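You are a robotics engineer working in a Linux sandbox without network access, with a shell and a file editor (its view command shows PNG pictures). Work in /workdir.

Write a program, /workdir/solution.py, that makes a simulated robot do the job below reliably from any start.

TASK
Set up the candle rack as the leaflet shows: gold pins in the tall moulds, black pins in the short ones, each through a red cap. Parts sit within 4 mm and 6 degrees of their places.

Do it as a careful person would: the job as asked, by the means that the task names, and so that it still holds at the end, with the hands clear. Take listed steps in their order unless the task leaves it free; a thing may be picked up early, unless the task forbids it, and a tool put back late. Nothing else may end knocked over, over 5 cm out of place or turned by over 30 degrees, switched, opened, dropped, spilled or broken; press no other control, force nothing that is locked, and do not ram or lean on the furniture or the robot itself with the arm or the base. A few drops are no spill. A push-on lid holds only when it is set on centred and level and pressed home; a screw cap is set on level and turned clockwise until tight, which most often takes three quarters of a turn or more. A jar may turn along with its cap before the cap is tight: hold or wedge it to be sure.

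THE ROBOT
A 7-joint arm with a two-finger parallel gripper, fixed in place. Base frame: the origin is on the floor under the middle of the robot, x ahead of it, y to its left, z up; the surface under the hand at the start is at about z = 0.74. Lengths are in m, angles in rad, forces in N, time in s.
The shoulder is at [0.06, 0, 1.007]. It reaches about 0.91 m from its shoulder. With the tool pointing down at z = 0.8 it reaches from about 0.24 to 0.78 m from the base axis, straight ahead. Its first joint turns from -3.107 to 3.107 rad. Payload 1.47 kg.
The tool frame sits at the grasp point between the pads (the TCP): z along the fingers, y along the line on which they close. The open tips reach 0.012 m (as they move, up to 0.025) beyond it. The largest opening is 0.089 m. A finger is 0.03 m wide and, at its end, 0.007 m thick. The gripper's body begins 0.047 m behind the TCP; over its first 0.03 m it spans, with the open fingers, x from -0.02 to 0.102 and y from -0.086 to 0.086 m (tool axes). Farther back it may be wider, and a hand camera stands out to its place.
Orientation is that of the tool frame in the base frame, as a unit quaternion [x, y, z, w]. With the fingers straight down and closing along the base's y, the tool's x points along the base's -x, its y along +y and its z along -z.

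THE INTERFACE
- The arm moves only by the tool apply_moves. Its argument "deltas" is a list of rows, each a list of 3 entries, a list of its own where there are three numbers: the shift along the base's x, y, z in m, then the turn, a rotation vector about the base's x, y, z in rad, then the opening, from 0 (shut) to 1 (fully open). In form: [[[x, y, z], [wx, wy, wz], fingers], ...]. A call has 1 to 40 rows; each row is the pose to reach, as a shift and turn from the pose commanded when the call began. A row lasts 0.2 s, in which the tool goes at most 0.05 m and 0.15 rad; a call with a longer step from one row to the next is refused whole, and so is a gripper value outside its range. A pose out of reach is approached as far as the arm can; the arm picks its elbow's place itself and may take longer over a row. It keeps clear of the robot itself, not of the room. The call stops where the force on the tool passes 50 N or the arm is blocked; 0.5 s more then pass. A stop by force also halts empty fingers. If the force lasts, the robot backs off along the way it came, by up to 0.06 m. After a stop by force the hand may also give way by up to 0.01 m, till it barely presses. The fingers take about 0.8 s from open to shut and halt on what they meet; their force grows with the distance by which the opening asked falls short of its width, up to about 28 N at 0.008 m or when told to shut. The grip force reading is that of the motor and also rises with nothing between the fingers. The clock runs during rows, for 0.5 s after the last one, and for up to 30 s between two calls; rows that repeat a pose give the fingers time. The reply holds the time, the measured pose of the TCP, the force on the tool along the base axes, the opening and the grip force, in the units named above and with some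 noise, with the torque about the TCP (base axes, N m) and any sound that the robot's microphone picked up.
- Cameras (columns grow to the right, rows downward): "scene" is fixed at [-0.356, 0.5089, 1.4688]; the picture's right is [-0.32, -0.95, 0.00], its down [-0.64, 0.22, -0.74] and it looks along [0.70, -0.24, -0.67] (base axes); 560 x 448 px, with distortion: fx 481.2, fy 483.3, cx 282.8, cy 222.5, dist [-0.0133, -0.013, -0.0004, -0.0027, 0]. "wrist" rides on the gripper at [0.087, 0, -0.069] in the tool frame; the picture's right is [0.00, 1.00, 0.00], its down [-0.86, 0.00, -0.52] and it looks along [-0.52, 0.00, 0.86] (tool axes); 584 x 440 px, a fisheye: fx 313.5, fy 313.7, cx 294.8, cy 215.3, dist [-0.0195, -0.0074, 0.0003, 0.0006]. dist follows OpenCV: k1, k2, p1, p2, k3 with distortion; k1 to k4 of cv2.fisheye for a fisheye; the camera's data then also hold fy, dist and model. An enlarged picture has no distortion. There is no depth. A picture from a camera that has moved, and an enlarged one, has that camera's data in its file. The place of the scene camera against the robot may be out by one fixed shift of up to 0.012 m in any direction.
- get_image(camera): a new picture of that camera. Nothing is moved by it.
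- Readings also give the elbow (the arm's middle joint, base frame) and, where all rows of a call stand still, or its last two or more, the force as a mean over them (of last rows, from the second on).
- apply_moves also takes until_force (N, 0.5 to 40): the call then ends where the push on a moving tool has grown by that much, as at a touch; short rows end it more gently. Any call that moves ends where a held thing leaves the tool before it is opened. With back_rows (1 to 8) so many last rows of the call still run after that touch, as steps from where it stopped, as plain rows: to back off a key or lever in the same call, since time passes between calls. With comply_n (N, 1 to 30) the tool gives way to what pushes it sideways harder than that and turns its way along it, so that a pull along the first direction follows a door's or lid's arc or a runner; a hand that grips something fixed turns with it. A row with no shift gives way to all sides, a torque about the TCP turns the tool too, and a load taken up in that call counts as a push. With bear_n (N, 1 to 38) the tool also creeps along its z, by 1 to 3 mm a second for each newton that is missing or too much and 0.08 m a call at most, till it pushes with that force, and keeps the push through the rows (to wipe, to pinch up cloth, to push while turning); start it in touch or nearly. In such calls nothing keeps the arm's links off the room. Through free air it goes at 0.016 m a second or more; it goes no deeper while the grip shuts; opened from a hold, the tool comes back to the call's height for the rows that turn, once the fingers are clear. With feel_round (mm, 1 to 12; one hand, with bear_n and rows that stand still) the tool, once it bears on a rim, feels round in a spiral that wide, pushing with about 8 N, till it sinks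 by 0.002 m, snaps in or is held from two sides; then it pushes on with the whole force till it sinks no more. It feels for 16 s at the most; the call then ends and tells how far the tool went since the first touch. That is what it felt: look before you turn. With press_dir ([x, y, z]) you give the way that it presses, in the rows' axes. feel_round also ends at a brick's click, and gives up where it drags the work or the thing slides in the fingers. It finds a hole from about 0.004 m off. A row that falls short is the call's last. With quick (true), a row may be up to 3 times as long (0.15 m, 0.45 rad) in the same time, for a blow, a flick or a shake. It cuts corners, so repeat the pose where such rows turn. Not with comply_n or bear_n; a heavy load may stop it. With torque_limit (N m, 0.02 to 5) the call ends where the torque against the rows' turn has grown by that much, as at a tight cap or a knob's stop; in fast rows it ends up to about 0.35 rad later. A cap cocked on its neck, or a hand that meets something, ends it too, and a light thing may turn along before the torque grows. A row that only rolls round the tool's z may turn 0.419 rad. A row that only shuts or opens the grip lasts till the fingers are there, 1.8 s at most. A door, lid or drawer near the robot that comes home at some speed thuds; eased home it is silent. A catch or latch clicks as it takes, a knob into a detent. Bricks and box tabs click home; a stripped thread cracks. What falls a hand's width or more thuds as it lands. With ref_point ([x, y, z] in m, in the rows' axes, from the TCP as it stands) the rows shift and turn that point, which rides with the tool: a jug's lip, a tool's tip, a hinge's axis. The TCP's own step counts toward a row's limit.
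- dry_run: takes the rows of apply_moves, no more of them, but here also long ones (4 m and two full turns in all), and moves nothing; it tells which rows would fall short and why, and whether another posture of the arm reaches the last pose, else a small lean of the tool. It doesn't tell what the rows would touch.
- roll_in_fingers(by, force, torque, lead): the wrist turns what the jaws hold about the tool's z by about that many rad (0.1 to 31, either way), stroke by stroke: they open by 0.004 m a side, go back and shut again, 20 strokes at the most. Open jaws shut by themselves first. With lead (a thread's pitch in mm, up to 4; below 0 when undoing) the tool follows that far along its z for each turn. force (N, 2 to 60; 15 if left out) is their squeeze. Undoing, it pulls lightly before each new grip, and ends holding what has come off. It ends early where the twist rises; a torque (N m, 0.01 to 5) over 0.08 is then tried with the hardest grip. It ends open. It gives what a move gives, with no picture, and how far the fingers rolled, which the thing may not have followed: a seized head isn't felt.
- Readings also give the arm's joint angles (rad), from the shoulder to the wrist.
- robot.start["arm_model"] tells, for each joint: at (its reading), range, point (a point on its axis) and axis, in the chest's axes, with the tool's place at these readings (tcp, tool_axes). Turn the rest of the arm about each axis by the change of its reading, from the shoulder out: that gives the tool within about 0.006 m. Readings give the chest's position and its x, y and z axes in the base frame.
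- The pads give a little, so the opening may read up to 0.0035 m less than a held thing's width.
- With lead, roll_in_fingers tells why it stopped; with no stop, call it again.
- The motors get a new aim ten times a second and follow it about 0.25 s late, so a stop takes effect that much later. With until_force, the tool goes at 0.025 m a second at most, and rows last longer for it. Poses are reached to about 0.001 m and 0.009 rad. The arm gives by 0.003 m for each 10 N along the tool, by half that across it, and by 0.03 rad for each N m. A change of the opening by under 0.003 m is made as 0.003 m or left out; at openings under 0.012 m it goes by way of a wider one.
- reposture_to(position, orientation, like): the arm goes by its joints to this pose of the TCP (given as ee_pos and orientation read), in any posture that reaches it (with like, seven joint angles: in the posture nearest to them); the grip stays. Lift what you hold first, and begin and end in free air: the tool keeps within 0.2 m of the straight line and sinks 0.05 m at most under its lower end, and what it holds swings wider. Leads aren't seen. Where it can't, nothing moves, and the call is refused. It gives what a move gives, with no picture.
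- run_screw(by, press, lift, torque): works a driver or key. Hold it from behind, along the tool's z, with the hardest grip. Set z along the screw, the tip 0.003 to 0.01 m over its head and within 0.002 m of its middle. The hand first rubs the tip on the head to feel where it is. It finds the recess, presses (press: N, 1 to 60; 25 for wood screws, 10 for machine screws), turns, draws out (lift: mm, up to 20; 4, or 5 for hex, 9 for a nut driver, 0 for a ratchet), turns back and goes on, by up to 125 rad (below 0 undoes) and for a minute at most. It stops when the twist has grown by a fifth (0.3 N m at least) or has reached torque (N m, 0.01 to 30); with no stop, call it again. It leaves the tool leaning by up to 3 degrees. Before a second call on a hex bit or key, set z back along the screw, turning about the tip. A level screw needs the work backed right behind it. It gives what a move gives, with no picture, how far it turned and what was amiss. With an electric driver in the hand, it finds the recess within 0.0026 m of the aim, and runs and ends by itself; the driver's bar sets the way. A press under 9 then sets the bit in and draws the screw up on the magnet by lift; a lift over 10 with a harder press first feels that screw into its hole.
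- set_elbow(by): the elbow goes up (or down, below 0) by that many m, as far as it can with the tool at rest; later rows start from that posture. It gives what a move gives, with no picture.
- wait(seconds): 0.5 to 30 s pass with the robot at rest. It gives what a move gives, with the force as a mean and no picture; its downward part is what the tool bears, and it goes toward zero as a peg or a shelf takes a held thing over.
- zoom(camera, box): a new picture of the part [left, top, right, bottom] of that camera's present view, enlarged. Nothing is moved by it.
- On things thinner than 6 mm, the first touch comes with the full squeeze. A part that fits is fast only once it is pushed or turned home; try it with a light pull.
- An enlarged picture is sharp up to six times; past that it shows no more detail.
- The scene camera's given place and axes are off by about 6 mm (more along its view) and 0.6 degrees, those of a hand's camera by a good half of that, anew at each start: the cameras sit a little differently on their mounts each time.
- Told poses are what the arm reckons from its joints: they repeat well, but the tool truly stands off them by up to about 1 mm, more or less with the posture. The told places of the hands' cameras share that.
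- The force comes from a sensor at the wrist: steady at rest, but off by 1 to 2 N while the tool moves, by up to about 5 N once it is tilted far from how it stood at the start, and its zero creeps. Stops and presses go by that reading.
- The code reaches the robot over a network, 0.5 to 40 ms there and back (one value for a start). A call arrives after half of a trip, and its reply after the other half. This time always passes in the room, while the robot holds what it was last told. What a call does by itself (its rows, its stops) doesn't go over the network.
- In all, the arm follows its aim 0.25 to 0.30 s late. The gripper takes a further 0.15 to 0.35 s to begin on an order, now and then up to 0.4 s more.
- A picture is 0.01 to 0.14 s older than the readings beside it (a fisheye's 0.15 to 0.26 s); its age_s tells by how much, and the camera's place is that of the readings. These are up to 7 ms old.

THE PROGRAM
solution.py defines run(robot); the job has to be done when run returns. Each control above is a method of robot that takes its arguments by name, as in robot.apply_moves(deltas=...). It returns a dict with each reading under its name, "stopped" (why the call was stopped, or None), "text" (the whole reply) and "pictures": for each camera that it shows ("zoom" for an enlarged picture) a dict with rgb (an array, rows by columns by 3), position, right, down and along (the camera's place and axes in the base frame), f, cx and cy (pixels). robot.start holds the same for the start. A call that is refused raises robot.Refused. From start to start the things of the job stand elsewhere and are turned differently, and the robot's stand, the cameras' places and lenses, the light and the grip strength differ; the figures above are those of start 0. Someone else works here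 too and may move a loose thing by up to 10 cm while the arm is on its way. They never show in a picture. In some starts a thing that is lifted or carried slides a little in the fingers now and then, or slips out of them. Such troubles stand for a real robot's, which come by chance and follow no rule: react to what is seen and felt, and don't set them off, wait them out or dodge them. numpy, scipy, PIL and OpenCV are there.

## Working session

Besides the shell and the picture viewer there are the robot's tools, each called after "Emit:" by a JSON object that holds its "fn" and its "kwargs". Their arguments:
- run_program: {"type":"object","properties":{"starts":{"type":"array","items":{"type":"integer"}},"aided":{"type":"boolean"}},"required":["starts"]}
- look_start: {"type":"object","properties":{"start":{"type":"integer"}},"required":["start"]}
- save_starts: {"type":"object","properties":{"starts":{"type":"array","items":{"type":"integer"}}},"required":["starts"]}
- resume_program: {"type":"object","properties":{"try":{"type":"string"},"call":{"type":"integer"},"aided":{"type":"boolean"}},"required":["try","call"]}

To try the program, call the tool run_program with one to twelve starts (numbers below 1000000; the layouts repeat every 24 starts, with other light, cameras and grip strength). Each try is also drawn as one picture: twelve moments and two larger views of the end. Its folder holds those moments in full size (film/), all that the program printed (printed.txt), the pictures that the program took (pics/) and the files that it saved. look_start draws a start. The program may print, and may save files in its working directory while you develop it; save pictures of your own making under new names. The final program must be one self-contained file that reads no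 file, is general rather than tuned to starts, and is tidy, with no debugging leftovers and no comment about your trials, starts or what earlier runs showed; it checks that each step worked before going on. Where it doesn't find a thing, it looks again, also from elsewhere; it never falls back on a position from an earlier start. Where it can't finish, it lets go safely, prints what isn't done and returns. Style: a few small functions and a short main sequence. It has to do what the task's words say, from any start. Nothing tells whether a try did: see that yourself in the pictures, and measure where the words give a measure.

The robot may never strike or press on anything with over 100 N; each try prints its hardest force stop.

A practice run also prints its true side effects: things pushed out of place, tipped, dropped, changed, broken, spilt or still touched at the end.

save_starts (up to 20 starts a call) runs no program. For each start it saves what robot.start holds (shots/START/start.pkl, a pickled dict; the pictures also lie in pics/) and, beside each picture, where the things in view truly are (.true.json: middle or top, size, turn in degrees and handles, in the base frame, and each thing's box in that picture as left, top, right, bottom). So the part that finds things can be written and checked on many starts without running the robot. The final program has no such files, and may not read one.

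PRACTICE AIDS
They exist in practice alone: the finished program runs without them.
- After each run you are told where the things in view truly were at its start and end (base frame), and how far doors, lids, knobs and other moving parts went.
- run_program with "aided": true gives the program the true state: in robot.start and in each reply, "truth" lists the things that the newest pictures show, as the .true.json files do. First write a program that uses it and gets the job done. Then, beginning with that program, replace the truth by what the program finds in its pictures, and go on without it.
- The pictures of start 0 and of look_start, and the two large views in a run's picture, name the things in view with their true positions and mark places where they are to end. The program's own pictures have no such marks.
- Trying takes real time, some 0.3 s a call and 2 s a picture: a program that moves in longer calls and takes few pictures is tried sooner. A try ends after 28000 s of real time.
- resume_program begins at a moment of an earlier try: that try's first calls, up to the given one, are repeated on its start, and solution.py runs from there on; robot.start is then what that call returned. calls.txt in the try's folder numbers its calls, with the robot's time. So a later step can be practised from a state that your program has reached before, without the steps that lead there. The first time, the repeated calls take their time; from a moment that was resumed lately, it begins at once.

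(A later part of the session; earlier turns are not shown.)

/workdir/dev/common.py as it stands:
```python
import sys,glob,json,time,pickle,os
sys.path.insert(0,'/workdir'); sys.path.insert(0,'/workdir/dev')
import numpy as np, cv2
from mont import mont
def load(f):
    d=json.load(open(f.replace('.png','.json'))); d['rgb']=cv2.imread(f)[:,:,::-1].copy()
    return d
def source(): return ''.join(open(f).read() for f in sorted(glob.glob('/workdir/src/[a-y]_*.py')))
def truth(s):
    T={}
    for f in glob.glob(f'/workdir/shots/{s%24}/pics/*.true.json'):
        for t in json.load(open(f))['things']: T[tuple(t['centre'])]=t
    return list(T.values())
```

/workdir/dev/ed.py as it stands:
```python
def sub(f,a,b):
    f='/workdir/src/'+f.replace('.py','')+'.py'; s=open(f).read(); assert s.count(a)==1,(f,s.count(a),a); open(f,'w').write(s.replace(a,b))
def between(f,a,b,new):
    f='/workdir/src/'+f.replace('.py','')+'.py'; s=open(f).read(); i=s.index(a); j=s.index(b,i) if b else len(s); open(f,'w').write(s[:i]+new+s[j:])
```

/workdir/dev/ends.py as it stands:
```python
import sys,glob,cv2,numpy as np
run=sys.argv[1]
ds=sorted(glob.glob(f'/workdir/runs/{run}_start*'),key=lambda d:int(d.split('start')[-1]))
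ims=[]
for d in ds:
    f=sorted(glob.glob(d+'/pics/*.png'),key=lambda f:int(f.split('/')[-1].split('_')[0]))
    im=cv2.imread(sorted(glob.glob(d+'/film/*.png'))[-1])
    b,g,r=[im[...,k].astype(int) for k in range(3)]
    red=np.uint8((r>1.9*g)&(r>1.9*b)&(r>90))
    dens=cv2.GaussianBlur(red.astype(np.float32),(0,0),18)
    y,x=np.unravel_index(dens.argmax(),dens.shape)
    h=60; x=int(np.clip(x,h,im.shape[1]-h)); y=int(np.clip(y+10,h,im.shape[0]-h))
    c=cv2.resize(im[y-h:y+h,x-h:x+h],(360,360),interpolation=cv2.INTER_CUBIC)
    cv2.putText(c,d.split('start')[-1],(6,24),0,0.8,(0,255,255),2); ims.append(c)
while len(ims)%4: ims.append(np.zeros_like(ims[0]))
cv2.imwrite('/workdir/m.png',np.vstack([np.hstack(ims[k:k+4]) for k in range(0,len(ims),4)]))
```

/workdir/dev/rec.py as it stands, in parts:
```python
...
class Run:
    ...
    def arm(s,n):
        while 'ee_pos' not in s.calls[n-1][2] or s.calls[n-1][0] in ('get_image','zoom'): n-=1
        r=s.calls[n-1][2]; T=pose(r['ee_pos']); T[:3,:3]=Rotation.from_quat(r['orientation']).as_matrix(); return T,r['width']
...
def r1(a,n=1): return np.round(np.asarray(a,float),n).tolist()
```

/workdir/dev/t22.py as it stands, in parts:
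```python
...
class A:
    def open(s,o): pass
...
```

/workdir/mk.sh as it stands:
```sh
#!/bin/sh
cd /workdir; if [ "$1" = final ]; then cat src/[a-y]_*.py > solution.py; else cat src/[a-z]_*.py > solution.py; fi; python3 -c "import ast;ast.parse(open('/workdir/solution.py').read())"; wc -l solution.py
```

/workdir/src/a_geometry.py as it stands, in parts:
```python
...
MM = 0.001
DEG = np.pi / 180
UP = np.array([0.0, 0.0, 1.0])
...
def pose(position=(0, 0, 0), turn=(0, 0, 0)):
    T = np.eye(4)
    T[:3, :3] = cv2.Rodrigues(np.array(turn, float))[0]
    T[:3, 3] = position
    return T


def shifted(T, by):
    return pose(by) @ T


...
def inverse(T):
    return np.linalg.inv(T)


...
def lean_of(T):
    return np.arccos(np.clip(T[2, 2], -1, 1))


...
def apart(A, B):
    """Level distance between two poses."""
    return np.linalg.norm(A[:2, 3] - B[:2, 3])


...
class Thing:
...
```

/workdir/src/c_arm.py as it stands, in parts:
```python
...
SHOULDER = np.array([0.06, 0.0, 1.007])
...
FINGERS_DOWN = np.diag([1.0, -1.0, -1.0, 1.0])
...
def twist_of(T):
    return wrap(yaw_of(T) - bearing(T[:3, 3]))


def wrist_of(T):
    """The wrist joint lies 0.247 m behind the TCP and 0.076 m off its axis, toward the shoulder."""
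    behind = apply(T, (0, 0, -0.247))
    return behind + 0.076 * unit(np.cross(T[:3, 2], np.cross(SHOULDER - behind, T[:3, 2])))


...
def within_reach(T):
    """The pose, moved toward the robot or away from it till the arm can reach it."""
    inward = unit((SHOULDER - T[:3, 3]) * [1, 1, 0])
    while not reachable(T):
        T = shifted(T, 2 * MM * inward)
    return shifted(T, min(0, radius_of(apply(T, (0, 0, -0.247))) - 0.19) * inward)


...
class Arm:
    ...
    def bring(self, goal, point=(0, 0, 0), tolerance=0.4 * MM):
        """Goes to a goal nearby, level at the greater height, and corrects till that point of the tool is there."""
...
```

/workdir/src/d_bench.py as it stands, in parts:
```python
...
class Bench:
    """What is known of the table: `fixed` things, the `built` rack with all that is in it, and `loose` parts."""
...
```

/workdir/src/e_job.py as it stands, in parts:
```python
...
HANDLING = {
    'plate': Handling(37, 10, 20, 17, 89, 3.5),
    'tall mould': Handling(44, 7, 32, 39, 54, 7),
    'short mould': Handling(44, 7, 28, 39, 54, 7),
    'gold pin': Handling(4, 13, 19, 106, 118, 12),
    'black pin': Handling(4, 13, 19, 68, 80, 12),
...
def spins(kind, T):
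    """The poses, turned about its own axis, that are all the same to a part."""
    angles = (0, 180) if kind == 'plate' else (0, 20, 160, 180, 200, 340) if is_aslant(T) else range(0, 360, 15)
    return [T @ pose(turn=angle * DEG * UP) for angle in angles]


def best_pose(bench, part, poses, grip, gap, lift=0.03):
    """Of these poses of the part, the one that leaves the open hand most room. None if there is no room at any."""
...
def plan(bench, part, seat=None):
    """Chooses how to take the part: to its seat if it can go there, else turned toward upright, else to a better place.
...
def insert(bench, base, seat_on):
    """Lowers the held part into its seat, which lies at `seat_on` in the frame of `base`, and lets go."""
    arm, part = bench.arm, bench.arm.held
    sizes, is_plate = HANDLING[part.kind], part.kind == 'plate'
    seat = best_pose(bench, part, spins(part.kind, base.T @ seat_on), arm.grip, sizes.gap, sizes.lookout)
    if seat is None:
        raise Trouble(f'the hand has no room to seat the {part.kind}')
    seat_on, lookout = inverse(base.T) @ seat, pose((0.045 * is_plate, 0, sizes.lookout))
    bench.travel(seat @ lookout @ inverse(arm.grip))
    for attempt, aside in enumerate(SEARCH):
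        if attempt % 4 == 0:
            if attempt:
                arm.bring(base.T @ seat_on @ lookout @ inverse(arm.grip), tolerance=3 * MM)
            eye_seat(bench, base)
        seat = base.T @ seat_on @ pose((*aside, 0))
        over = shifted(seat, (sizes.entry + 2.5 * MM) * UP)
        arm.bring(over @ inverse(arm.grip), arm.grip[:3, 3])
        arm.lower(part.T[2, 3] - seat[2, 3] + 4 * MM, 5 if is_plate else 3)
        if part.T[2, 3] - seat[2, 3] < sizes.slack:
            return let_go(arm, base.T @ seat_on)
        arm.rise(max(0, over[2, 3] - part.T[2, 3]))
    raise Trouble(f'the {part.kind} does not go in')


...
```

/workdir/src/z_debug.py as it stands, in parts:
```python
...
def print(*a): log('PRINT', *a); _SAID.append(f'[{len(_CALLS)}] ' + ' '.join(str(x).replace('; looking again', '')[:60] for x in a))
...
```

Emit:
{"fn": "run_program", "kwargs": {"starts": [132,133,134,135,136,137,138,139,140,141,142,143]}}

```text
start 132: the program ran to its end; ended at 988 s after 391 calls; force stops 0; side effects: none; picture: runs/035_start132/film.png
truly, at the start (base frame, m): candle rack middle [0.516, 0.332, 0.775], turned -45.0 degrees; hole plate middle [0.399, 0.203, 0.758], turned -49.0 degrees; tall candle mould middle [0.217, 0.31, 0.795], turned 152.0 degrees; long wick pin middle [0.936, 0.06, 0.805], turned 121.0 degrees; centring cap middle [0.447, 0.568, 0.746], turned -167.0 degrees; tall candle mould middle [0.359, 0.5, 0.795], turned 116.0 degrees; long wick pin middle [0.669, -0.104, 0.805], turned 97.0 degrees; centring cap middle [0.303, 0.391, 0.746], turned 45.0 degrees; tall candle mould middle [0.121, 0.4, 0.795], turned 127.0 degrees; long wick pin middle [0.822, 0.017, 0.805], turned -175.0 degrees; centring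 cap middle [0.133, 0.562, 0.746], turned -32.0 degrees; short candle mould middle [0.301, 0.545, 0.776], turned 70.0 degrees; short wick pin middle [0.703, 0.238, 0.786], turned -38.0 degrees; centring cap middle [0.607, 0.121, 0.746], turned 163.0 degrees; short candle mould middle [0.261, 0.456, 0.776], turned 55.0 degrees; short wick pin middle [0.603, -0.047, 0.786], turned 147.0 degrees
truly, at the end (base frame, m): candle rack middle [0.516, 0.332, 0.775], turned -45.0 degrees; hole plate middle [0.516, 0.331, 0.799], turned -45.0 degrees; tall candle mould middle [0.49, 0.409, 0.82], turned 137.0 degrees; long wick pin middle [0.595, 0.305, 0.834], turned 150.0 degrees; centring cap middle [0.543, 0.253, 0.834], turned 118.0 degrees; tall candle mould middle [0.595, 0.305, 0.82], turned 56.0 degrees; long wick pin middle [0.49, 0.409, 0.834], turned 157.0 degrees; centring cap middle [0.489, 0.409, 0.872], turned 0.0 degrees; tall candle mould middle [0.543, 0.357, 0.82], turned 53.0 degrees; long wick pin middle [0.543, 0.357, 0.834], turned -144.0 degrees; centring cap middle [0.438, 0.358, 0.834], turned -107.0 degrees; short candle mould middle [0.49, 0.305, 0.801], turned 40.0 degrees; short wick pin middle [0.49, 0.306, 0.815], turned -23.0 degrees; centring cap middle [0.595, 0.305, 0.872], turned 132.0 degrees; short candle mould middle [0.438, 0.358, 0.801], turned 40.0 degrees; short wick pin middle [0.438, 0.358, 0.815], turned -168.0 degrees

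start 133: the program ran to its end; ended at 1083 s after 444 calls; force stops 0; side effects: none; picture: runs/035_start133/film.png
truly, at the start (base frame, m): candle rack middle [0.651, 0.282, 0.775], turned -46.0 degrees; hole plate middle [0.5, 0.153, 0.758], turned -48.0 degrees; tall candle mould middle [0.392, 0.419, 0.795], turned -90.0 degrees; long wick pin middle [0.899, -0.051, 0.805], turned 20.0 degrees; centring cap middle [0.333, 0.298, 0.746], turned 34.0 degrees; tall candle mould middle [0.296, 0.401, 0.795], turned 61.0 degrees; long wick pin middle [0.751, 0.067, 0.805], turned 127.0 degrees; centring cap middle [0.272, 0.229, 0.746], turned 25.0 degrees; tall candle mould middle [0.556, 0.441, 0.795], turned 8.0 degrees; long wick pin middle [0.634, 0.042, 0.805], turned -58.0 degrees; centring cap middle [0.355, 0.533, 0.746], turned 13.0 degrees; short candle mould middle [0.141, 0.407, 0.776], turned 119.0 degrees; short wick pin middle [0.785, -0.12, 0.786], turned -100.0 degrees; centring cap middle [0.597, -0.106, 0.746], turned 103.0 degrees; short candle mould middle [0.237, 0.348, 0.776], turned 97.0 degrees; short wick pin middle [0.834, 0.205, 0.786], turned 166.0 degrees
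truly, at the end (base frame, m): candle rack middle [0.651, 0.282, 0.775], turned -46.0 degrees; hole plate middle [0.651, 0.283, 0.799], turned -46.0 degrees; tall candle mould middle [0.678, 0.309, 0.82], turned -136.0 degrees; long wick pin middle [0.73, 0.254, 0.834], turned 33.0 degrees; centring cap middle [0.678, 0.309, 0.872], turned -28.0 degrees; tall candle mould middle [0.627, 0.363, 0.82], turned 36.0 degrees; long wick pin middle [0.678, 0.309, 0.834], turned 157.0 degrees; centring cap middle [0.627, 0.363, 0.872], turned -21.0 degrees; tall candle mould middle [0.73, 0.254, 0.82], turned -8.0 degrees; long wick pin middle [0.628, 0.363, 0.834], turned -29.0 degrees; centring cap middle [0.574, 0.311, 0.834], turned -18.0 degrees; short candle mould middle [0.624, 0.257, 0.801], turned 73.0 degrees; short wick pin middle [0.625, 0.257, 0.815], turned -55.0 degrees; centring cap middle [0.729, 0.254, 0.872], turned 139.0 degrees; short candle mould middle [0.574, 0.311, 0.801], turned 63.0 degrees; short wick pin middle [0.676, 0.204, 0.815], turned 164.0 degrees
the hand has no room to seat the cap

start 134: the program ran to its end; ended at 933 s after 368 calls; force stops 0; side effects: none; picture: runs/035_start134/film.png
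truly, at the start (base frame, m): candle rack middle [0.544, 0.252, 0.775], turned -50.0 degrees; hole plate middle [0.416, 0.108, 0.758], turned -42.0 degrees; tall candle mould middle [0.231, 0.586, 0.795], turned 45.0 degrees; long wick pin middle [0.733, 0.044, 0.805], turned 14.0 degrees; centring cap middle [0.337, 0.602, 0.746], turned -40.0 degrees; tall candle mould middle [0.279, 0.235, 0.795], turned 55.0 degrees; long wick pin middle [0.709, 0.156, 0.805], turned -17.0 degrees; centring cap middle [0.499, 0.47, 0.746], turned 55.0 degrees; tall candle mould middle [0.162, 0.35, 0.795], turned 107.0 degrees; long wick pin middle [0.671, 0.019, 0.805], turned 136.0 degrees; centring cap middle [0.132, 0.433, 0.746], turned -120.0 degrees; short candle mould middle [0.21, 0.465, 0.776], turned 142.0 degrees; short wick pin middle [0.636, -0.054, 0.786], turned -65.0 degrees; centring cap middle [0.758, -0.148, 0.746], turned 147.0 degrees; short candle mould middle [0.597, 0.383, 0.776], turned 77.0 degrees; short wick pin middle [0.804, -0.09, 0.786], turned 88.0 degrees
truly, at the end (base frame, m): candle rack middle [0.544, 0.252, 0.775], turned -50.0 degrees; hole plate middle [0.544, 0.251, 0.799], turned -50.0 degrees; tall candle mould middle [0.62, 0.218, 0.82], turned -36.0 degrees; long wick pin middle [0.621, 0.218, 0.834], turned 39.0 degrees; centring cap middle [0.469, 0.286, 0.834], turned -91.0 degrees; tall candle mould middle [0.526, 0.332, 0.82], turned 50.0 degrees; long wick pin middle [0.575, 0.275, 0.834], turned -7.0 degrees; centring cap middle [0.621, 0.218, 0.872], turned -10.0 degrees; tall candle mould middle [0.574, 0.275, 0.82], turned 27.0 degrees; long wick pin middle [0.527, 0.333, 0.834], turned 176.0 degrees; centring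 cap middle [0.526, 0.332, 0.872], turned 159.0 degrees; short candle mould middle [0.469, 0.285, 0.801], turned 106.0 degrees; short wick pin middle [0.517, 0.228, 0.815], turned -40.0 degrees; centring cap middle [0.517, 0.229, 0.834], turned 157.0 degrees; short candle mould middle [0.564, 0.171, 0.801], turned 71.0 degrees; short wick pin middle [0.564, 0.171, 0.815], turned 112.0 degrees

start 135: the program ran to its end; ended at 954 s after 395 calls; force stops 0; side effects: none; picture: runs/035_start135/film.png
truly, at the start (base frame, m): candle rack middle [0.464, 0.324, 0.775], turned -43.0 degrees; hole plate middle [0.29, 0.223, 0.758], turned -48.0 degrees; tall candle mould middle [0.335, 0.627, 0.795], turned 35.0 degrees; long wick pin middle [0.618, 0.383, 0.805], turned 117.0 degrees; centring cap middle [0.156, 0.362, 0.746], turned -145.0 degrees; tall candle mould middle [0.442, 0.525, 0.795], turned -159.0 degrees; long wick pin middle [0.444, 0.037, 0.805], turned -58.0 degrees; centring cap middle [0.269, 0.726, 0.746], turned 68.0 degrees; tall candle mould middle [0.224, 0.517, 0.795], turned -37.0 degrees; long wick pin middle [0.68, 0.111, 0.805], turned 77.0 degrees; centring cap middle [0.051, 0.389, 0.746], turned -29.0 degrees; short candle mould middle [0.053, 0.58, 0.776], turned 109.0 degrees; short wick pin middle [0.743, 0.082, 0.786], turned -139.0 degrees; centring cap middle [0.547, -0.033, 0.746], turned 112.0 degrees; short candle mould middle [0.096, 0.464, 0.776], turned 98.0 degrees; short wick pin middle [0.658, 0.327, 0.786], turned -83.0 degrees
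truly, at the end (base frame, m): candle rack middle [0.464, 0.324, 0.775], turned -43.0 degrees; hole plate middle [0.464, 0.324, 0.799], turned 137.0 degrees; tall candle mould middle [0.544, 0.301, 0.82], turned -23.0 degrees; long wick pin middle [0.544, 0.301, 0.834], turned 119.0 degrees; centring cap middle [0.434, 0.401, 0.872], turned 143.0 degrees; tall candle mould middle [0.489, 0.351, 0.82], turned 143.0 degrees; long wick pin middle [0.435, 0.402, 0.834], turned -11.0 degrees; centring cap middle [0.493, 0.246, 0.834], turned -5.0 degrees; tall candle mould middle [0.435, 0.401, 0.82], turned -65.0 degrees; long wick pin middle [0.49, 0.352, 0.834], turned 94.0 degrees; centring cap middle [0.49, 0.351, 0.872], turned -134.0 degrees; short candle mould middle [0.439, 0.297, 0.801], turned 44.0 degrees; short wick pin middle [0.494, 0.246, 0.815], turned -108.0 degrees; centring cap middle [0.544, 0.301, 0.872], turned 99.0 degrees; short candle mould middle [0.385, 0.348, 0.801], turned 56.0 degrees; short wick pin middle [0.439, 0.297, 0.815], turned -81.0 degrees

start 136: the program ran to its end; ended at 902 s after 374 calls; force stops 0; side effects: none; picture: runs/035_start136/film.png
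truly, at the start (base frame, m): candle rack middle [0.548, 0.072, 0.775], turned 70.0 degrees; hole plate middle [0.321, 0.143, 0.758], turned -97.0 degrees; tall candle mould middle [0.476, 0.532, 0.795], turned 99.0 degrees; long wick pin middle [0.531, -0.169, 0.805], turned -155.0 degrees; centring cap middle [0.292, 0.458, 0.746], turned -120.0 degrees; tall candle mould middle [0.519, 0.333, 0.795], turned -147.0 degrees; long wick pin middle [0.602, -0.122, 0.805], turned -75.0 degrees; centring cap middle [0.596, 0.346, 0.746], turned 89.0 degrees; tall candle mould middle [0.416, 0.323, 0.795], turned 22.0 degrees; long wick pin middle [0.654, -0.216, 0.805], turned 21.0 degrees; centring cap middle [0.6, 0.453, 0.746], turned 46.0 degrees; short candle mould middle [0.366, 0.506, 0.776], turned 177.0 degrees; short wick pin middle [0.269, -0.208, 0.786], turned -88.0 degrees; centring cap middle [0.323, -0.069, 0.746], turned 172.0 degrees; short candle mould middle [0.342, 0.351, 0.776], turned 3.0 degrees; short wick pin middle [0.426, -0.239, 0.786], turned -143.0 degrees
truly, at the end (base frame, m): candle rack middle [0.548, 0.072, 0.775], turned 70.0 degrees; hole plate middle [0.549, 0.072, 0.799], turned -110.0 degrees; tall candle mould middle [0.559, -0.01, 0.82], turned 79.0 degrees; long wick pin middle [0.61, 0.127, 0.834], turned -131.0 degrees; centring cap middle [0.584, 0.06, 0.872], turned -140.0 degrees; tall candle mould middle [0.584, 0.06, 0.82], turned -152.0 degrees; long wick pin middle [0.585, 0.06, 0.834], turned -50.0 degrees; centring cap middle [0.54, 0.154, 0.834], turned 84.0 degrees; tall candle mould middle [0.61, 0.128, 0.82], turned -14.0 degrees; long wick pin middle [0.559, -0.01, 0.834], turned 31.0 degrees; centring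 cap middle [0.489, 0.015, 0.834], turned -65.0 degrees; short candle mould middle [0.489, 0.015, 0.801], turned 128.0 degrees; centring cap middle [0.61, 0.128, 0.872], turned -148.0 degrees; short candle mould middle [0.54, 0.154, 0.801], turned -17.0 degrees; short wick pin middle [0.49, 0.015, 0.815], turned -118.0 degrees; centring cap middle [0.516, 0.085, 0.834], turned -30.0 degrees

start 137: the program ran to its end; ended at 1146 s after 462 calls; force stops 0; side effects: none; picture: runs/035_start137/film.png
truly, at the start (base frame, m): candle rack middle [0.557, 0.121, 0.775], turned -88.0 degrees; hole plate middle [0.372, 0.164, 0.758], turned -91.0 degrees; tall candle mould middle [0.531, 0.388, 0.795], turned -143.0 degrees; long wick pin middle [0.678, 0.057, 0.805], turned 165.0 degrees; centring cap middle [0.515, 0.495, 0.746], turned -60.0 degrees; tall candle mould middle [0.623, 0.508, 0.795], turned -68.0 degrees; long wick pin middle [0.463, -0.268, 0.805], turned -160.0 degrees; centring cap middle [0.366, 0.442, 0.746], turned 71.0 degrees; tall candle mould middle [0.644, 0.306, 0.795], turned 30.0 degrees; long wick pin middle [0.528, -0.328, 0.805], turned 44.0 degrees; centring cap middle [0.448, 0.372, 0.746], turned -108.0 degrees; short candle mould middle [0.641, 0.412, 0.776], turned 107.0 degrees; short wick pin middle [0.691, -0.052, 0.786], turned 46.0 degrees; centring cap middle [0.474, -0.1, 0.746], turned -5.0 degrees; short candle mould middle [0.354, 0.337, 0.776], turned 16.0 degrees; short wick pin middle [0.36, -0.234, 0.786], turned -9.0 degrees
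truly, at the end (base frame, m): candle rack middle [0.557, 0.121, 0.775], turned -88.0 degrees; hole plate middle [0.557, 0.121, 0.799], turned -88.0 degrees; tall candle mould middle [0.592, 0.196, 0.82], turned -171.0 degrees; long wick pin middle [0.597, 0.048, 0.834], turned 167.0 degrees; centring cap middle [0.523, 0.046, 0.834], turned -147.0 degrees; tall candle mould middle [0.597, 0.049, 0.82], turned -66.0 degrees; long wick pin middle [0.592, 0.195, 0.834], turned -112.0 degrees; centring cap middle [0.521, 0.12, 0.834], turned 58.0 degrees; tall candle mould middle [0.595, 0.123, 0.82], turned 47.0 degrees; long wick pin middle [0.595, 0.123, 0.834], turned 92.0 degrees; centring cap middle [0.518, 0.193, 0.834], turned -118.0 degrees; short candle mould middle [0.521, 0.119, 0.801], turned 94.0 degrees; short wick pin middle [0.524, 0.046, 0.815], turned 49.0 degrees; centring cap middle [0.596, 0.123, 0.872], turned 117.0 degrees; short candle mould middle [0.519, 0.193, 0.801], turned -12.0 degrees; short wick pin middle [0.521, 0.119, 0.815], turned 54.0 degrees
the short mould slipped out of the fingers
the short mould slipped out of the fingers

start 138: the program ran to its end; ended at 1034 s after 432 calls; force stops 0; side effects: none; picture: runs/035_start138/film.png
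truly, at the start (base frame, m): candle rack middle [0.61, 0.044, 0.775], turned -86.0 degrees; hole plate middle [0.382, 0.029, 0.758], turned -87.0 degrees; tall candle mould middle [0.618, 0.341, 0.795], turned 10.0 degrees; long wick pin middle [0.634, -0.292, 0.805], turned -11.0 degrees; centring cap middle [0.409, 0.347, 0.746], turned -172.0 degrees; tall candle mould middle [0.486, 0.541, 0.795], turned 118.0 degrees; long wick pin middle [0.528, -0.235, 0.805], turned 93.0 degrees; centring cap middle [0.401, 0.226, 0.746], turned -52.0 degrees; tall candle mould middle [0.501, 0.231, 0.795], turned -145.0 degrees; long wick pin middle [0.613, -0.357, 0.805], turned 78.0 degrees; centring cap middle [0.38, 0.463, 0.746], turned -140.0 degrees; short candle mould middle [0.495, 0.416, 0.776], turned 157.0 degrees; short wick pin middle [0.687, -0.226, 0.786], turned -47.0 degrees; centring cap middle [0.339, -0.211, 0.746], turned 15.0 degrees; short candle mould middle [0.666, 0.262, 0.776], turned 46.0 degrees; short wick pin middle [0.345, -0.398, 0.786], turned 169.0 degrees
truly, at the end (base frame, m): candle rack middle [0.61, 0.044, 0.775], turned -86.0 degrees; hole plate middle [0.61, 0.044, 0.799], turned 94.0 degrees; tall candle mould middle [0.647, 0.047, 0.82], turned 29.0 degrees; long wick pin middle [0.648, 0.047, 0.834], turned 23.0 degrees; centring cap middle [0.567, 0.115, 0.834], turned 177.0 degrees; tall candle mould middle [0.652, -0.027, 0.82], turned 33.0 degrees; long wick pin middle [0.641, 0.12, 0.834], turned 142.0 degrees; centring cap middle [0.647, 0.046, 0.872], turned -18.0 degrees; tall candle mould middle [0.641, 0.121, 0.82], turned -171.0 degrees; long wick pin middle [0.652, -0.027, 0.834], turned 112.0 degrees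; centring cap middle [0.578, -0.033, 0.834], turned 119.0 degrees; short candle mould middle [0.568, 0.115, 0.801], turned 131.0 degrees; short wick pin middle [0.578, -0.033, 0.815], turned -42.0 degrees; centring cap middle [0.641, 0.121, 0.872], turned 94.0 degrees; short candle mould middle [0.572, 0.042, 0.801], turned 36.0 degrees; short wick pin middle [0.568, 0.116, 0.815], turned -111.0 degrees
the short mould is not where it was

start 139: the program ran to its end; ended at 960 s after 387 calls; force stops 0; side effects: none; picture: runs/035_start139/film.png
truly, at the start (base frame, m): candle rack middle [0.542, -0.191, 0.775], turned -106.0 degrees; hole plate middle [0.334, -0.117, 0.758], turned -98.0 degrees; tall candle mould middle [0.445, 0.123, 0.795], turned -82.0 degrees; long wick pin middle [0.546, -0.503, 0.805], turned 23.0 degrees; centring cap middle [0.628, 0.016, 0.746], turned 123.0 degrees; tall candle mould middle [0.459, 0.231, 0.795], turned -49.0 degrees; long wick pin middle [0.699, -0.551, 0.805], turned 122.0 degrees; centring cap middle [0.581, 0.158, 0.746], turned -110.0 degrees; tall candle mould middle [0.34, 0.105, 0.795], turned 89.0 degrees; long wick pin middle [0.468, -0.524, 0.805], turned -67.0 degrees; centring cap middle [0.346, 0.301, 0.746], turned -136.0 degrees; short candle mould middle [0.541, 0.064, 0.776], turned -58.0 degrees; short wick pin middle [0.358, -0.295, 0.786], turned -166.0 degrees; centring cap middle [0.467, -0.387, 0.746], turned 154.0 degrees; short candle mould middle [0.269, 0.217, 0.776], turned -85.0 degrees; short wick pin middle [0.347, -0.524, 0.786], turned 84.0 degrees
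truly, at the end (base frame, m): candle rack middle [0.542, -0.191, 0.775], turned -106.0 degrees; hole plate middle [0.542, -0.191, 0.799], turned -107.0 degrees; tall candle mould middle [0.578, -0.201, 0.82], turned -158.0 degrees; long wick pin middle [0.578, -0.202, 0.834], turned 52.0 degrees; centring cap middle [0.528, -0.11, 0.834], turned 47.0 degrees; tall candle mould middle [0.557, -0.273, 0.82], turned -141.0 degrees; long wick pin middle [0.557, -0.274, 0.834], turned -179.0 degrees; centring cap middle [0.578, -0.201, 0.872], turned 158.0 degrees; tall candle mould middle [0.599, -0.131, 0.82], turned 58.0 degrees; long wick pin middle [0.599, -0.131, 0.834], turned -38.0 degrees; centring cap middle [0.599, -0.131, 0.872], turned -153.0 degrees; short candle mould middle [0.507, -0.181, 0.801], turned -90.0 degrees; centring cap middle [0.557, -0.273, 0.872], turned 137.0 degrees; short candle mould middle [0.528, -0.11, 0.801], turned -146.0 degrees; short wick pin middle [0.508, -0.181, 0.815], turned 127.0 degrees; centring cap middle [0.486, -0.251, 0.834], turned -175.0 degrees

start 140: the program ran to its end; ended at 912 s after 379 calls; force stops 0; side effects: none; picture: runs/035_start140/film.png
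truly, at the start (base frame, m): candle rack middle [0.559, -0.14, 0.775], turned 109.0 degrees; hole plate middle [0.339, -0.1, 0.758], turned -91.0 degrees; tall candle mould middle [0.622, 0.162, 0.795], turned 149.0 degrees; long wick pin middle [0.593, -0.323, 0.805], turned -108.0 degrees; centring cap middle [0.338, 0.118, 0.746], turned -72.0 degrees; tall candle mould middle [0.504, 0.059, 0.795], turned -124.0 degrees; long wick pin middle [0.659, -0.343, 0.805], turned -66.0 degrees; centring cap middle [0.535, 0.228, 0.746], turned -153.0 degrees; tall candle mould middle [0.665, 0.272, 0.795], turned -173.0 degrees; long wick pin middle [0.329, -0.554, 0.805], turned -165.0 degrees; centring cap middle [0.306, 0.351, 0.746], turned 160.0 degrees; short candle mould middle [0.429, 0.086, 0.776], turned -87.0 degrees; short wick pin middle [0.643, -0.414, 0.786], turned 138.0 degrees; centring cap middle [0.375, -0.3, 0.746], turned 102.0 degrees; short candle mould middle [0.429, 0.256, 0.776], turned 29.0 degrees; short wick pin middle [0.444, -0.369, 0.786], turned 21.0 degrees
truly, at the end (base frame, m): candle rack middle [0.559, -0.14, 0.775], turned 109.0 degrees; hole plate middle [0.559, -0.14, 0.799], turned -71.0 degrees; tall candle mould middle [0.594, -0.127, 0.82], turned 108.0 degrees; long wick pin middle [0.594, -0.127, 0.834], turned -89.0 degrees; centring cap middle [0.57, -0.057, 0.872], turned -128.0 degrees; tall candle mould middle [0.57, -0.058, 0.82], turned -150.0 degrees; long wick pin middle [0.619, -0.199, 0.834], turned -63.0 degrees; centring cap middle [0.525, -0.152, 0.834], turned 150.0 degrees; tall candle mould middle [0.618, -0.199, 0.82], turned 131.0 degrees; long wick pin middle [0.571, -0.058, 0.834], turned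 -116.0 degrees; centring cap middle [0.594, -0.127, 0.872], turned 59.0 degrees; short candle mould middle [0.525, -0.152, 0.801], turned -112.0 degrees; short wick pin middle [0.549, -0.222, 0.815], turned 142.0 degrees; centring cap middle [0.618, -0.199, 0.872], turned 107.0 degrees; short candle mould middle [0.548, -0.222, 0.801], turned -28.0 degrees; short wick pin middle [0.526, -0.152, 0.815], turned 55.0 degrees

start 141: the program ran to its end; ended at 985 s after 400 calls; force stops 0; side effects: none; picture: runs/035_start141/film.png
truly, at the start (base frame, m): candle rack middle [0.515, 0.0, 0.775], turned -90.0 degrees; hole plate middle [0.318, -0.02, 0.758], turned -84.0 degrees; tall candle mould middle [0.591, 0.47, 0.795], turned -58.0 degrees; long wick pin middle [0.532, -0.298, 0.805], turned -171.0 degrees; centring cap middle [0.289, 0.373, 0.746], turned -64.0 degrees; tall candle mould middle [0.384, 0.307, 0.795], turned 164.0 degrees; long wick pin middle [0.406, -0.348, 0.805], turned -66.0 degrees; centring cap middle [0.342, 0.169, 0.746], turned 124.0 degrees; tall candle mould middle [0.573, 0.366, 0.795], turned -79.0 degrees; long wick pin middle [0.495, -0.2, 0.805], turned 81.0 degrees; centring cap middle [0.489, 0.351, 0.746], turned 164.0 degrees; short candle mould middle [0.43, 0.483, 0.776], turned -66.0 degrees; short wick pin middle [0.622, -0.438, 0.786], turned -3.0 degrees; centring cap middle [0.28, -0.388, 0.746], turned -154.0 degrees; short candle mould middle [0.636, 0.164, 0.776], turned 73.0 degrees; short wick pin middle [0.375, -0.449, 0.786], turned 22.0 degrees
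truly, at the end (base frame, m): candle rack middle [0.515, 0.0, 0.775], turned -90.0 degrees; hole plate middle [0.515, 0.0, 0.799], turned -90.0 degrees; tall candle mould middle [0.553, -0.074, 0.82], turned -149.0 degrees; long wick pin middle [0.554, -0.074, 0.834], turned -156.0 degrees; centring cap middle [0.479, 0.075, 0.834], turned -94.0 degrees; tall candle mould middle [0.553, 0.074, 0.82], turned 134.0 degrees; long wick pin middle [0.552, 0.001, 0.834], turned -20.0 degrees; centring cap middle [0.553, 0.001, 0.872], turned 33.0 degrees; tall candle mould middle [0.553, 0.001, 0.82], turned -64.0 degrees; long wick pin middle [0.553, 0.074, 0.834], turned 123.0 degrees; centring cap middle [0.478, -0.073, 0.834], turned 79.0 degrees; short candle mould middle [0.478, -0.074, 0.801], turned -126.0 degrees; short wick pin middle [0.479, -0.074, 0.815], turned 27.0 degrees; centring cap middle [0.48, 0.0, 0.834], turned -101.0 degrees; short candle mould middle [0.479, 0.0, 0.801], turned 58.0 degrees; centring cap middle [0.553, 0.074, 0.872], turned 80.0 degrees
the cap slipped out of the fingers

start 142: the program ran to its end; ended at 953 s after 389 calls; force stops 0; side effects: none; picture: runs/035_start142/film.png
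truly, at the start (base frame, m): candle rack middle [0.5, 0.285, 0.775], turned -46.0 degrees; hole plate middle [0.358, 0.165, 0.758], turned -55.0 degrees; tall candle mould middle [0.265, 0.553, 0.795], turned 22.0 degrees; long wick pin middle [0.666, 0.195, 0.805], turned -139.0 degrees; centring cap middle [0.316, 0.498, 0.746], turned 40.0 degrees; tall candle mould middle [0.379, 0.699, 0.795], turned 54.0 degrees; long wick pin middle [0.732, 0.064, 0.805], turned -137.0 degrees; centring cap middle [0.238, 0.442, 0.746], turned 77.0 degrees; tall candle mould middle [0.394, 0.455, 0.795], turned -166.0 degrees; long wick pin middle [0.757, -0.155, 0.805], turned 75.0 degrees; centring cap middle [0.054, 0.449, 0.746], turned -68.0 degrees; short candle mould middle [0.34, 0.405, 0.776], turned -31.0 degrees; short wick pin middle [0.587, 0.114, 0.786], turned -34.0 degrees; centring cap middle [0.669, -0.065, 0.746], turned 45.0 degrees; short candle mould middle [0.127, 0.654, 0.776], turned -45.0 degrees; short wick pin middle [0.653, 0.035, 0.786], turned -8.0 degrees
truly, at the end (base frame, m): candle rack middle [0.5, 0.285, 0.775], turned -46.0 degrees; hole plate middle [0.5, 0.285, 0.799], turned -46.0 degrees; tall candle mould middle [0.527, 0.312, 0.82], turned -54.0 degrees; long wick pin middle [0.475, 0.365, 0.834], turned -109.0 degrees; centring cap middle [0.579, 0.259, 0.872], turned -36.0 degrees; tall candle mould middle [0.578, 0.258, 0.82], turned -7.0 degrees; long wick pin middle [0.528, 0.311, 0.834], turned -108.0 degrees; centring cap middle [0.528, 0.311, 0.872], turned -13.0 degrees; tall candle mould middle [0.475, 0.364, 0.82], turned 178.0 degrees; long wick pin middle [0.578, 0.259, 0.834], turned 120.0 degrees; centring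 cap middle [0.475, 0.364, 0.872], turned -158.0 degrees; short candle mould middle [0.422, 0.313, 0.801], turned -46.0 degrees; short wick pin middle [0.475, 0.259, 0.815], turned -20.0 degrees; centring cap middle [0.422, 0.314, 0.834], turned 60.0 degrees; short candle mould middle [0.525, 0.207, 0.801], turned -105.0 degrees; short wick pin middle [0.526, 0.207, 0.815], turned 22.0 degrees

start 143: the program ran to its end; ended at 1206 s after 483 calls; force stops 0; side effects: none; picture: runs/035_start143/film.png
truly, at the start (base frame, m): candle rack middle [0.504, -0.046, 0.775], turned -94.0 degrees; hole plate middle [0.271, -0.044, 0.758], turned -90.0 degrees; tall candle mould middle [0.278, 0.146, 0.795], turned 96.0 degrees; long wick pin middle [0.333, -0.447, 0.805], turned -104.0 degrees; centring cap middle [0.315, 0.391, 0.746], turned -133.0 degrees; tall candle mould middle [0.518, 0.156, 0.795], turned 103.0 degrees; long wick pin middle [0.373, -0.314, 0.805], turned 31.0 degrees; centring cap middle [0.258, 0.301, 0.746], turned 164.0 degrees; tall candle mould middle [0.693, 0.321, 0.795], turned 99.0 degrees; long wick pin middle [0.243, -0.334, 0.805], turned 101.0 degrees; centring cap middle [0.505, 0.44, 0.746], turned 95.0 degrees; short candle mould middle [0.588, 0.386, 0.776], turned -50.0 degrees; short wick pin middle [0.288, -0.257, 0.786], turned -169.0 degrees; centring cap middle [0.257, -0.446, 0.746], turned 64.0 degrees; short candle mould middle [0.446, 0.329, 0.776], turned 114.0 degrees; short wick pin middle [0.422, -0.424, 0.786], turned 71.0 degrees
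truly, at the end (base frame, m): candle rack middle [0.504, -0.046, 0.775], turned -94.0 degrees; hole plate middle [0.504, -0.047, 0.799], turned -94.0 degrees; tall candle mould middle [0.548, 0.025, 0.82], turned 57.0 degrees; long wick pin middle [0.538, -0.123, 0.834], turned -62.0 degrees; centring cap middle [0.542, -0.049, 0.872], turned 103.0 degrees; tall candle mould middle [0.542, -0.049, 0.82], turned 38.0 degrees; long wick pin middle [0.542, -0.049, 0.834], turned 72.0 degrees; centring cap middle [0.547, 0.025, 0.872], turned 143.0 degrees; tall candle mould middle [0.537, -0.124, 0.82], turned 20.0 degrees; long wick pin middle [0.548, 0.025, 0.834], turned 164.0 degrees; centring cap middle [0.468, -0.044, 0.834], turned 3.0 degrees; short candle mould middle [0.468, -0.044, 0.801], turned -84.0 degrees; short wick pin middle [0.468, -0.044, 0.815], turned -128.0 degrees; centring cap middle [0.473, 0.03, 0.834], turned 150.0 degrees; short candle mould middle [0.472, 0.03, 0.801], turned 79.0 degrees; short wick pin middle [0.463, -0.118, 0.815], turned 98.0 degrees
the short mould slipped out of the fingers
the gold pin slipped out of the fingers
the gold pin slipped out of the fingers
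```

```bash
cd /workdir; python3 dev/ends.py 035; for r in runs/035_start*; do echo "$r: $(tr '\n' '|' < $r/printed.txt)"; done; ls runs/035_start133 runs/035_start133/film; cmp solution.py old/final_035.py && echo same
```

```text
runs/035_start132: 
runs/035_start133: the hand has no room to seat the cap|
runs/035_start134: 
runs/035_start135: 
runs/035_start136: 
runs/035_start137: the short mould slipped out of the fingers|the short mould slipped out of the fingers|
runs/035_start138: the short mould is not where it was|
runs/035_start139: 
runs/035_start140: 
runs/035_start141: the cap slipped out of the fingers|
runs/035_start142: 
runs/035_start143: the short mould slipped out of the fingers|the gold pin slipped out of the fingers|the gold pin slipped out of the fingers|
runs/035_start133:
calls.txt
film
film.png
pics
printed.txt
solution.py

runs/035_start133/film:
00_0s.png
01_33s.png
02_96s.png
03_131s.png
04_177s.png
05_224s.png
06_335s.png
07_422s.png
08_526s.png
09_654s.png
10_919s.png
11_1083s.png
same
```

View /workdir/m.png

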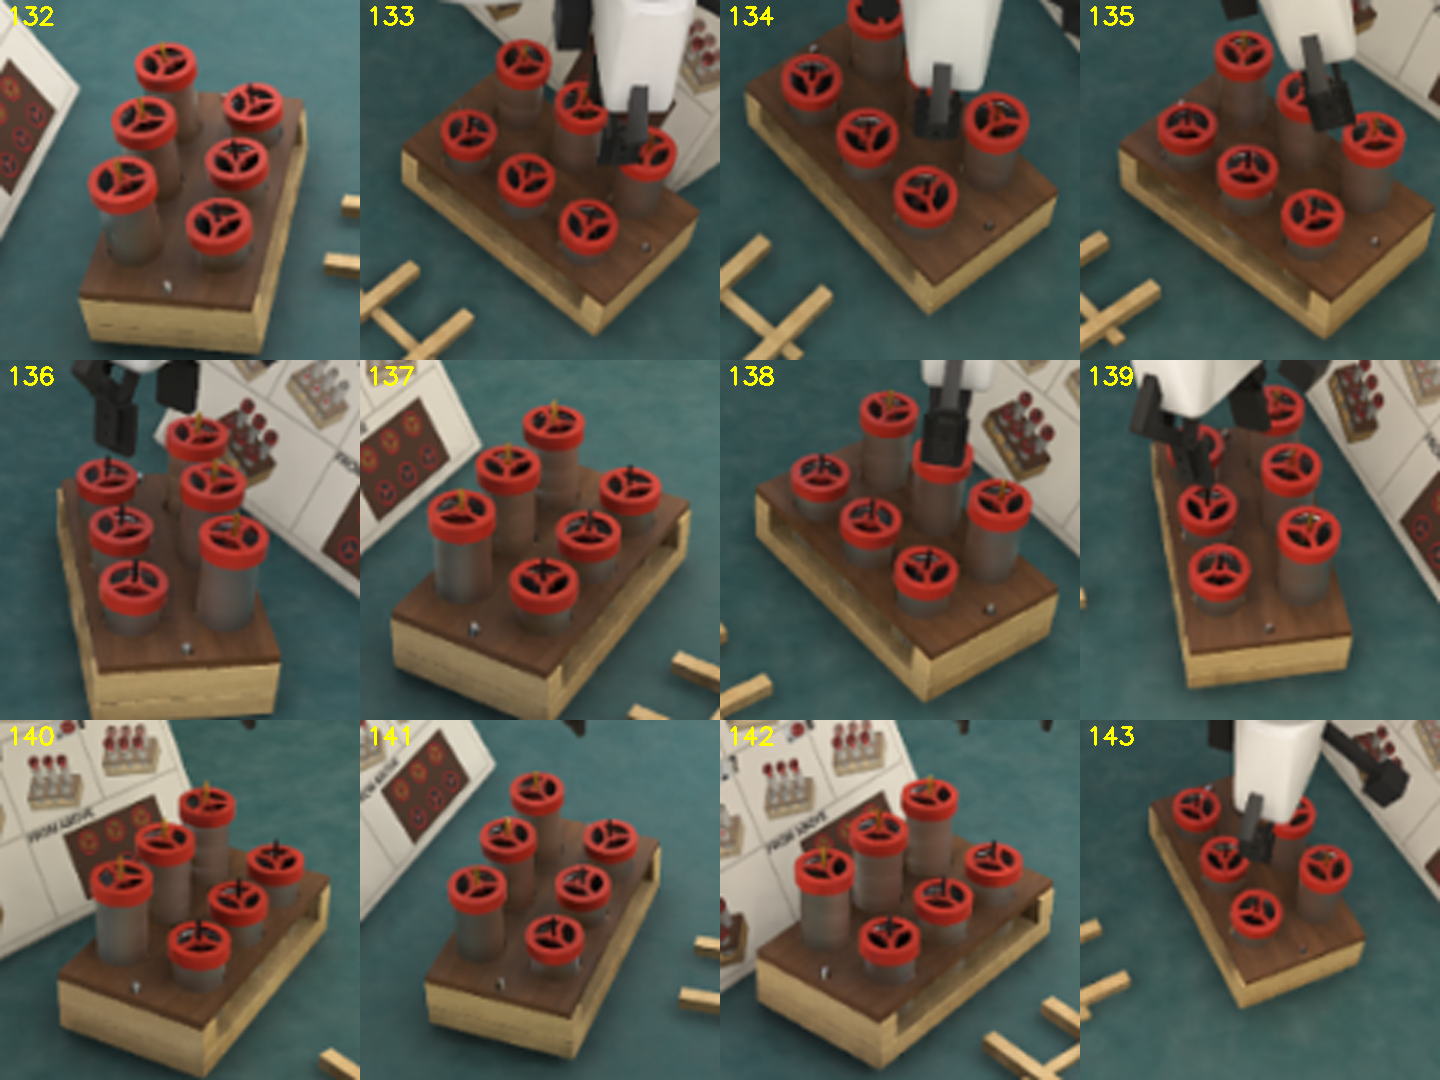

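```bash
cd /workdir; python3 - <<'E'
import cv2,numpy as np
ims=[cv2.imread(f'runs/035_start{n}/film.png') for n in (133,134,139,143)]
print(ims[0].shape)
E
cd dev; cat > t38.py <<'E'
from rec import *
for name in ('032_start109',):
    SS=pickle.load(open(f'/workdir/runs/{name}/states.pkl','rb'))
    for n,S in SS.items():
        b=Bench.__new__(Bench); b.table,b.sector,b.mat=S['table'],S['sector'],S['mat']
        for g in('fixed','built','loose'): setattr(b,g,[Thing(k,T) for k,T in S[g]])
        p=b.loose[S['part']]; seat=S['seat']
        if seat is None: continue
        grip,gap,T,goal=plan(b,p,seat)
        if goal is not None: print(n,p.kind,'moved first'); continue
        H=HANDLING[p.kind]; rng=np.random.default_rng(0); ok=0
        for _ in range(20):
            g=pose(rng.normal(0,1,3)*[1,0,1.5]*MM,rng.normal(0,.4,3)*DEG)@grip
            s=shifted(seat,rng.normal(0,.5,3)*MM)
            ok+=best_pose(b,p,spins(p.kind,s),g,H.gap,H.lookout) is not None
        s=best_pose(b,p,spins(p.kind,seat),grip,H.gap,H.lookout); Th=s@inverse(grip)
        print(n,p.kind,'ok',ok,'lean',round(lean_of(Th@FINGERS_DOWN)/DEG),'twist',round(twist_of(Th)/DEG),'reach',r1(np.linalg.norm(wrist_of(shifted(Th,H.lookout*UP))-SHOULDER)/MM))
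E
python3 t38.py
```

```text
(1000, 1280, 3)
32 plate ok 20 lean 0 twist -72 reach 593.2
46 tall mould ok 20 lean 0 twist -4 reach 615.8
66 tall mould ok 20 lean 0 twist -28 reach 634.0
81 tall mould ok 20 lean 8 twist -22 reach 624.6
98 short mould ok 19 lean 0 twist -3 reach 538.1
113 short mould ok 19 lean 0 twist 4 reach 557.4
149 short mould ok 19 lean 0 twist -5 reach 584.9
177 gold pin ok 20 lean 8 twist -4 reach 614.7
195 gold pin ok 20 lean 8 twist 2 reach 631.1
215 gold pin moved first
228 gold pin ok 20 lean 15 twist -7 reach 622.8
248 black pin ok 20 lean 0 twist -3 reach 555.6
268 black pin ok 20 lean 8 twist 4 reach 538.0
298 black pin ok 20 lean 8 twist 4 reach 537.8
315 black pin moved first
327 black pin ok 20 lean 0 twist -5 reach 601.0
342 cap ok 20 lean 0 twist -34 reach 630.1
357 cap ok 20 lean 8 twist -43 reach 621.1
377 cap ok 20 lean 8 twist -7 reach 634.6
392 cap ok 20 lean 0 twist -17 reach 549.5
408 cap ok 20 lean 0 twist -26 reach 568.2
426 cap ok 20 lean 0 twist -20 reach 596.1
```

View /workdir/runs/035_start133/film.png

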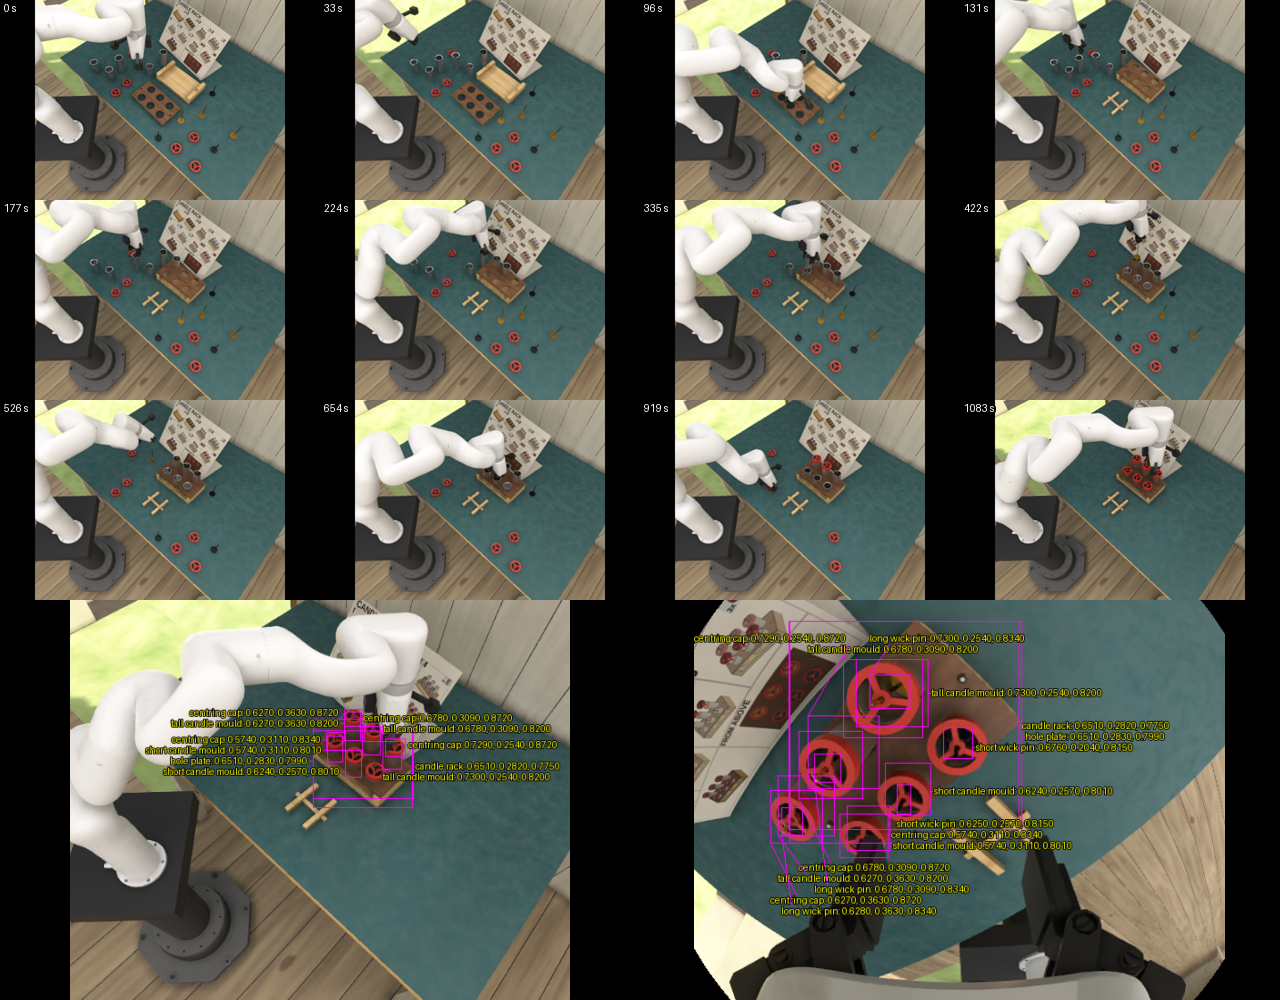

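```bash
cd /workdir/dev; python3 - <<'E'
from ed import *
sub('e_job',"arm.grip, sizes.gap, sizes.lookout)","arm.grip, sizes.gap, sizes.entry)")
sub('e_job',"arm.bring(base.T @ seat_on @ lookout @ inverse(arm.grip), tolerance=3 * MM)","arm.bring(within_reach(base.T @ seat_on @ lookout @ inverse(arm.grip)), tolerance=3 * MM)")
E
cat > t39.py <<'E'
from rec import *
import sys
name=sys.argv[1]
SS=pickle.load(open(f'/workdir/runs/{name}/states.pkl','rb')); out=[]
for n,S in SS.items():
    b=Bench.__new__(Bench); b.table,b.sector,b.mat=S['table'],S['sector'],S['mat']
    for g in('fixed','built','loose'): setattr(b,g,[Thing(k,T) for k,T in S[g]])
    p=b.loose[S['part']]; seat=S['seat']
    if seat is None: continue
    h=plan(b,p,seat)
    if h is None or h[3] is not None: continue
    grip=h[0]; H=HANDLING[p.kind]
    a,c=(best_pose(b,p,spins(p.kind,seat),grip,H.gap,l) for l in (H.lookout,H.entry))
    if not np.allclose(a,c):
        L=c@pose((0.045*(p.kind=='plate'),0,H.lookout))@inverse(grip)
        out.append((p.kind,round(twist_of(a@inverse(grip))/DEG),round(twist_of(c@inverse(grip))/DEG),r1(apart(L,within_reach(L))/MM)))
print(name,len(SS),out)
E
cd ..; ./mk.sh final; cd dev; nproc; ls -d ../runs/03[23]_start* | xargs -n1 basename | xargs -P 8 -n1 python3 t39.py | sort
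```

```text
1309 solution.py
2
032_start108 21 []
032_start109 22 [('cap', -7, -37, 6.0)]
032_start110 20 []
032_start111 19 []
032_start112 20 []
032_start113 24 []
032_start114 20 []
032_start115 20 []
032_start116 20 []
032_start117 19 []
032_start118 20 []
032_start119 22 []
033_start120 19 []
033_start121 20 []
033_start122 20 []
033_start123 19 []
033_start124 19 []
033_start125 21 []
033_start126 21 []
033_start127 19 []
033_start128 20 []
033_start129 19 []
033_start130 24 []
033_start131 20 []
```

```bash
cd /workdir; cp solution.py old/final_036.py; cp -r src old/src_036; awk 'length>120' solution.py | wc -l; diff old/final_035.py solution.py
```

```text
0
1190c1190
<     seat = best_pose(bench, part, spins(part.kind, base.T @ seat_on), arm.grip, sizes.gap, sizes.lookout)
---
>     seat = best_pose(bench, part, spins(part.kind, base.T @ seat_on), arm.grip, sizes.gap, sizes.entry)
1198c1198
<                 arm.bring(base.T @ seat_on @ lookout @ inverse(arm.grip), tolerance=3 * MM)
---
>                 arm.bring(within_reach(base.T @ seat_on @ lookout @ inverse(arm.grip)), tolerance=3 * MM)
```

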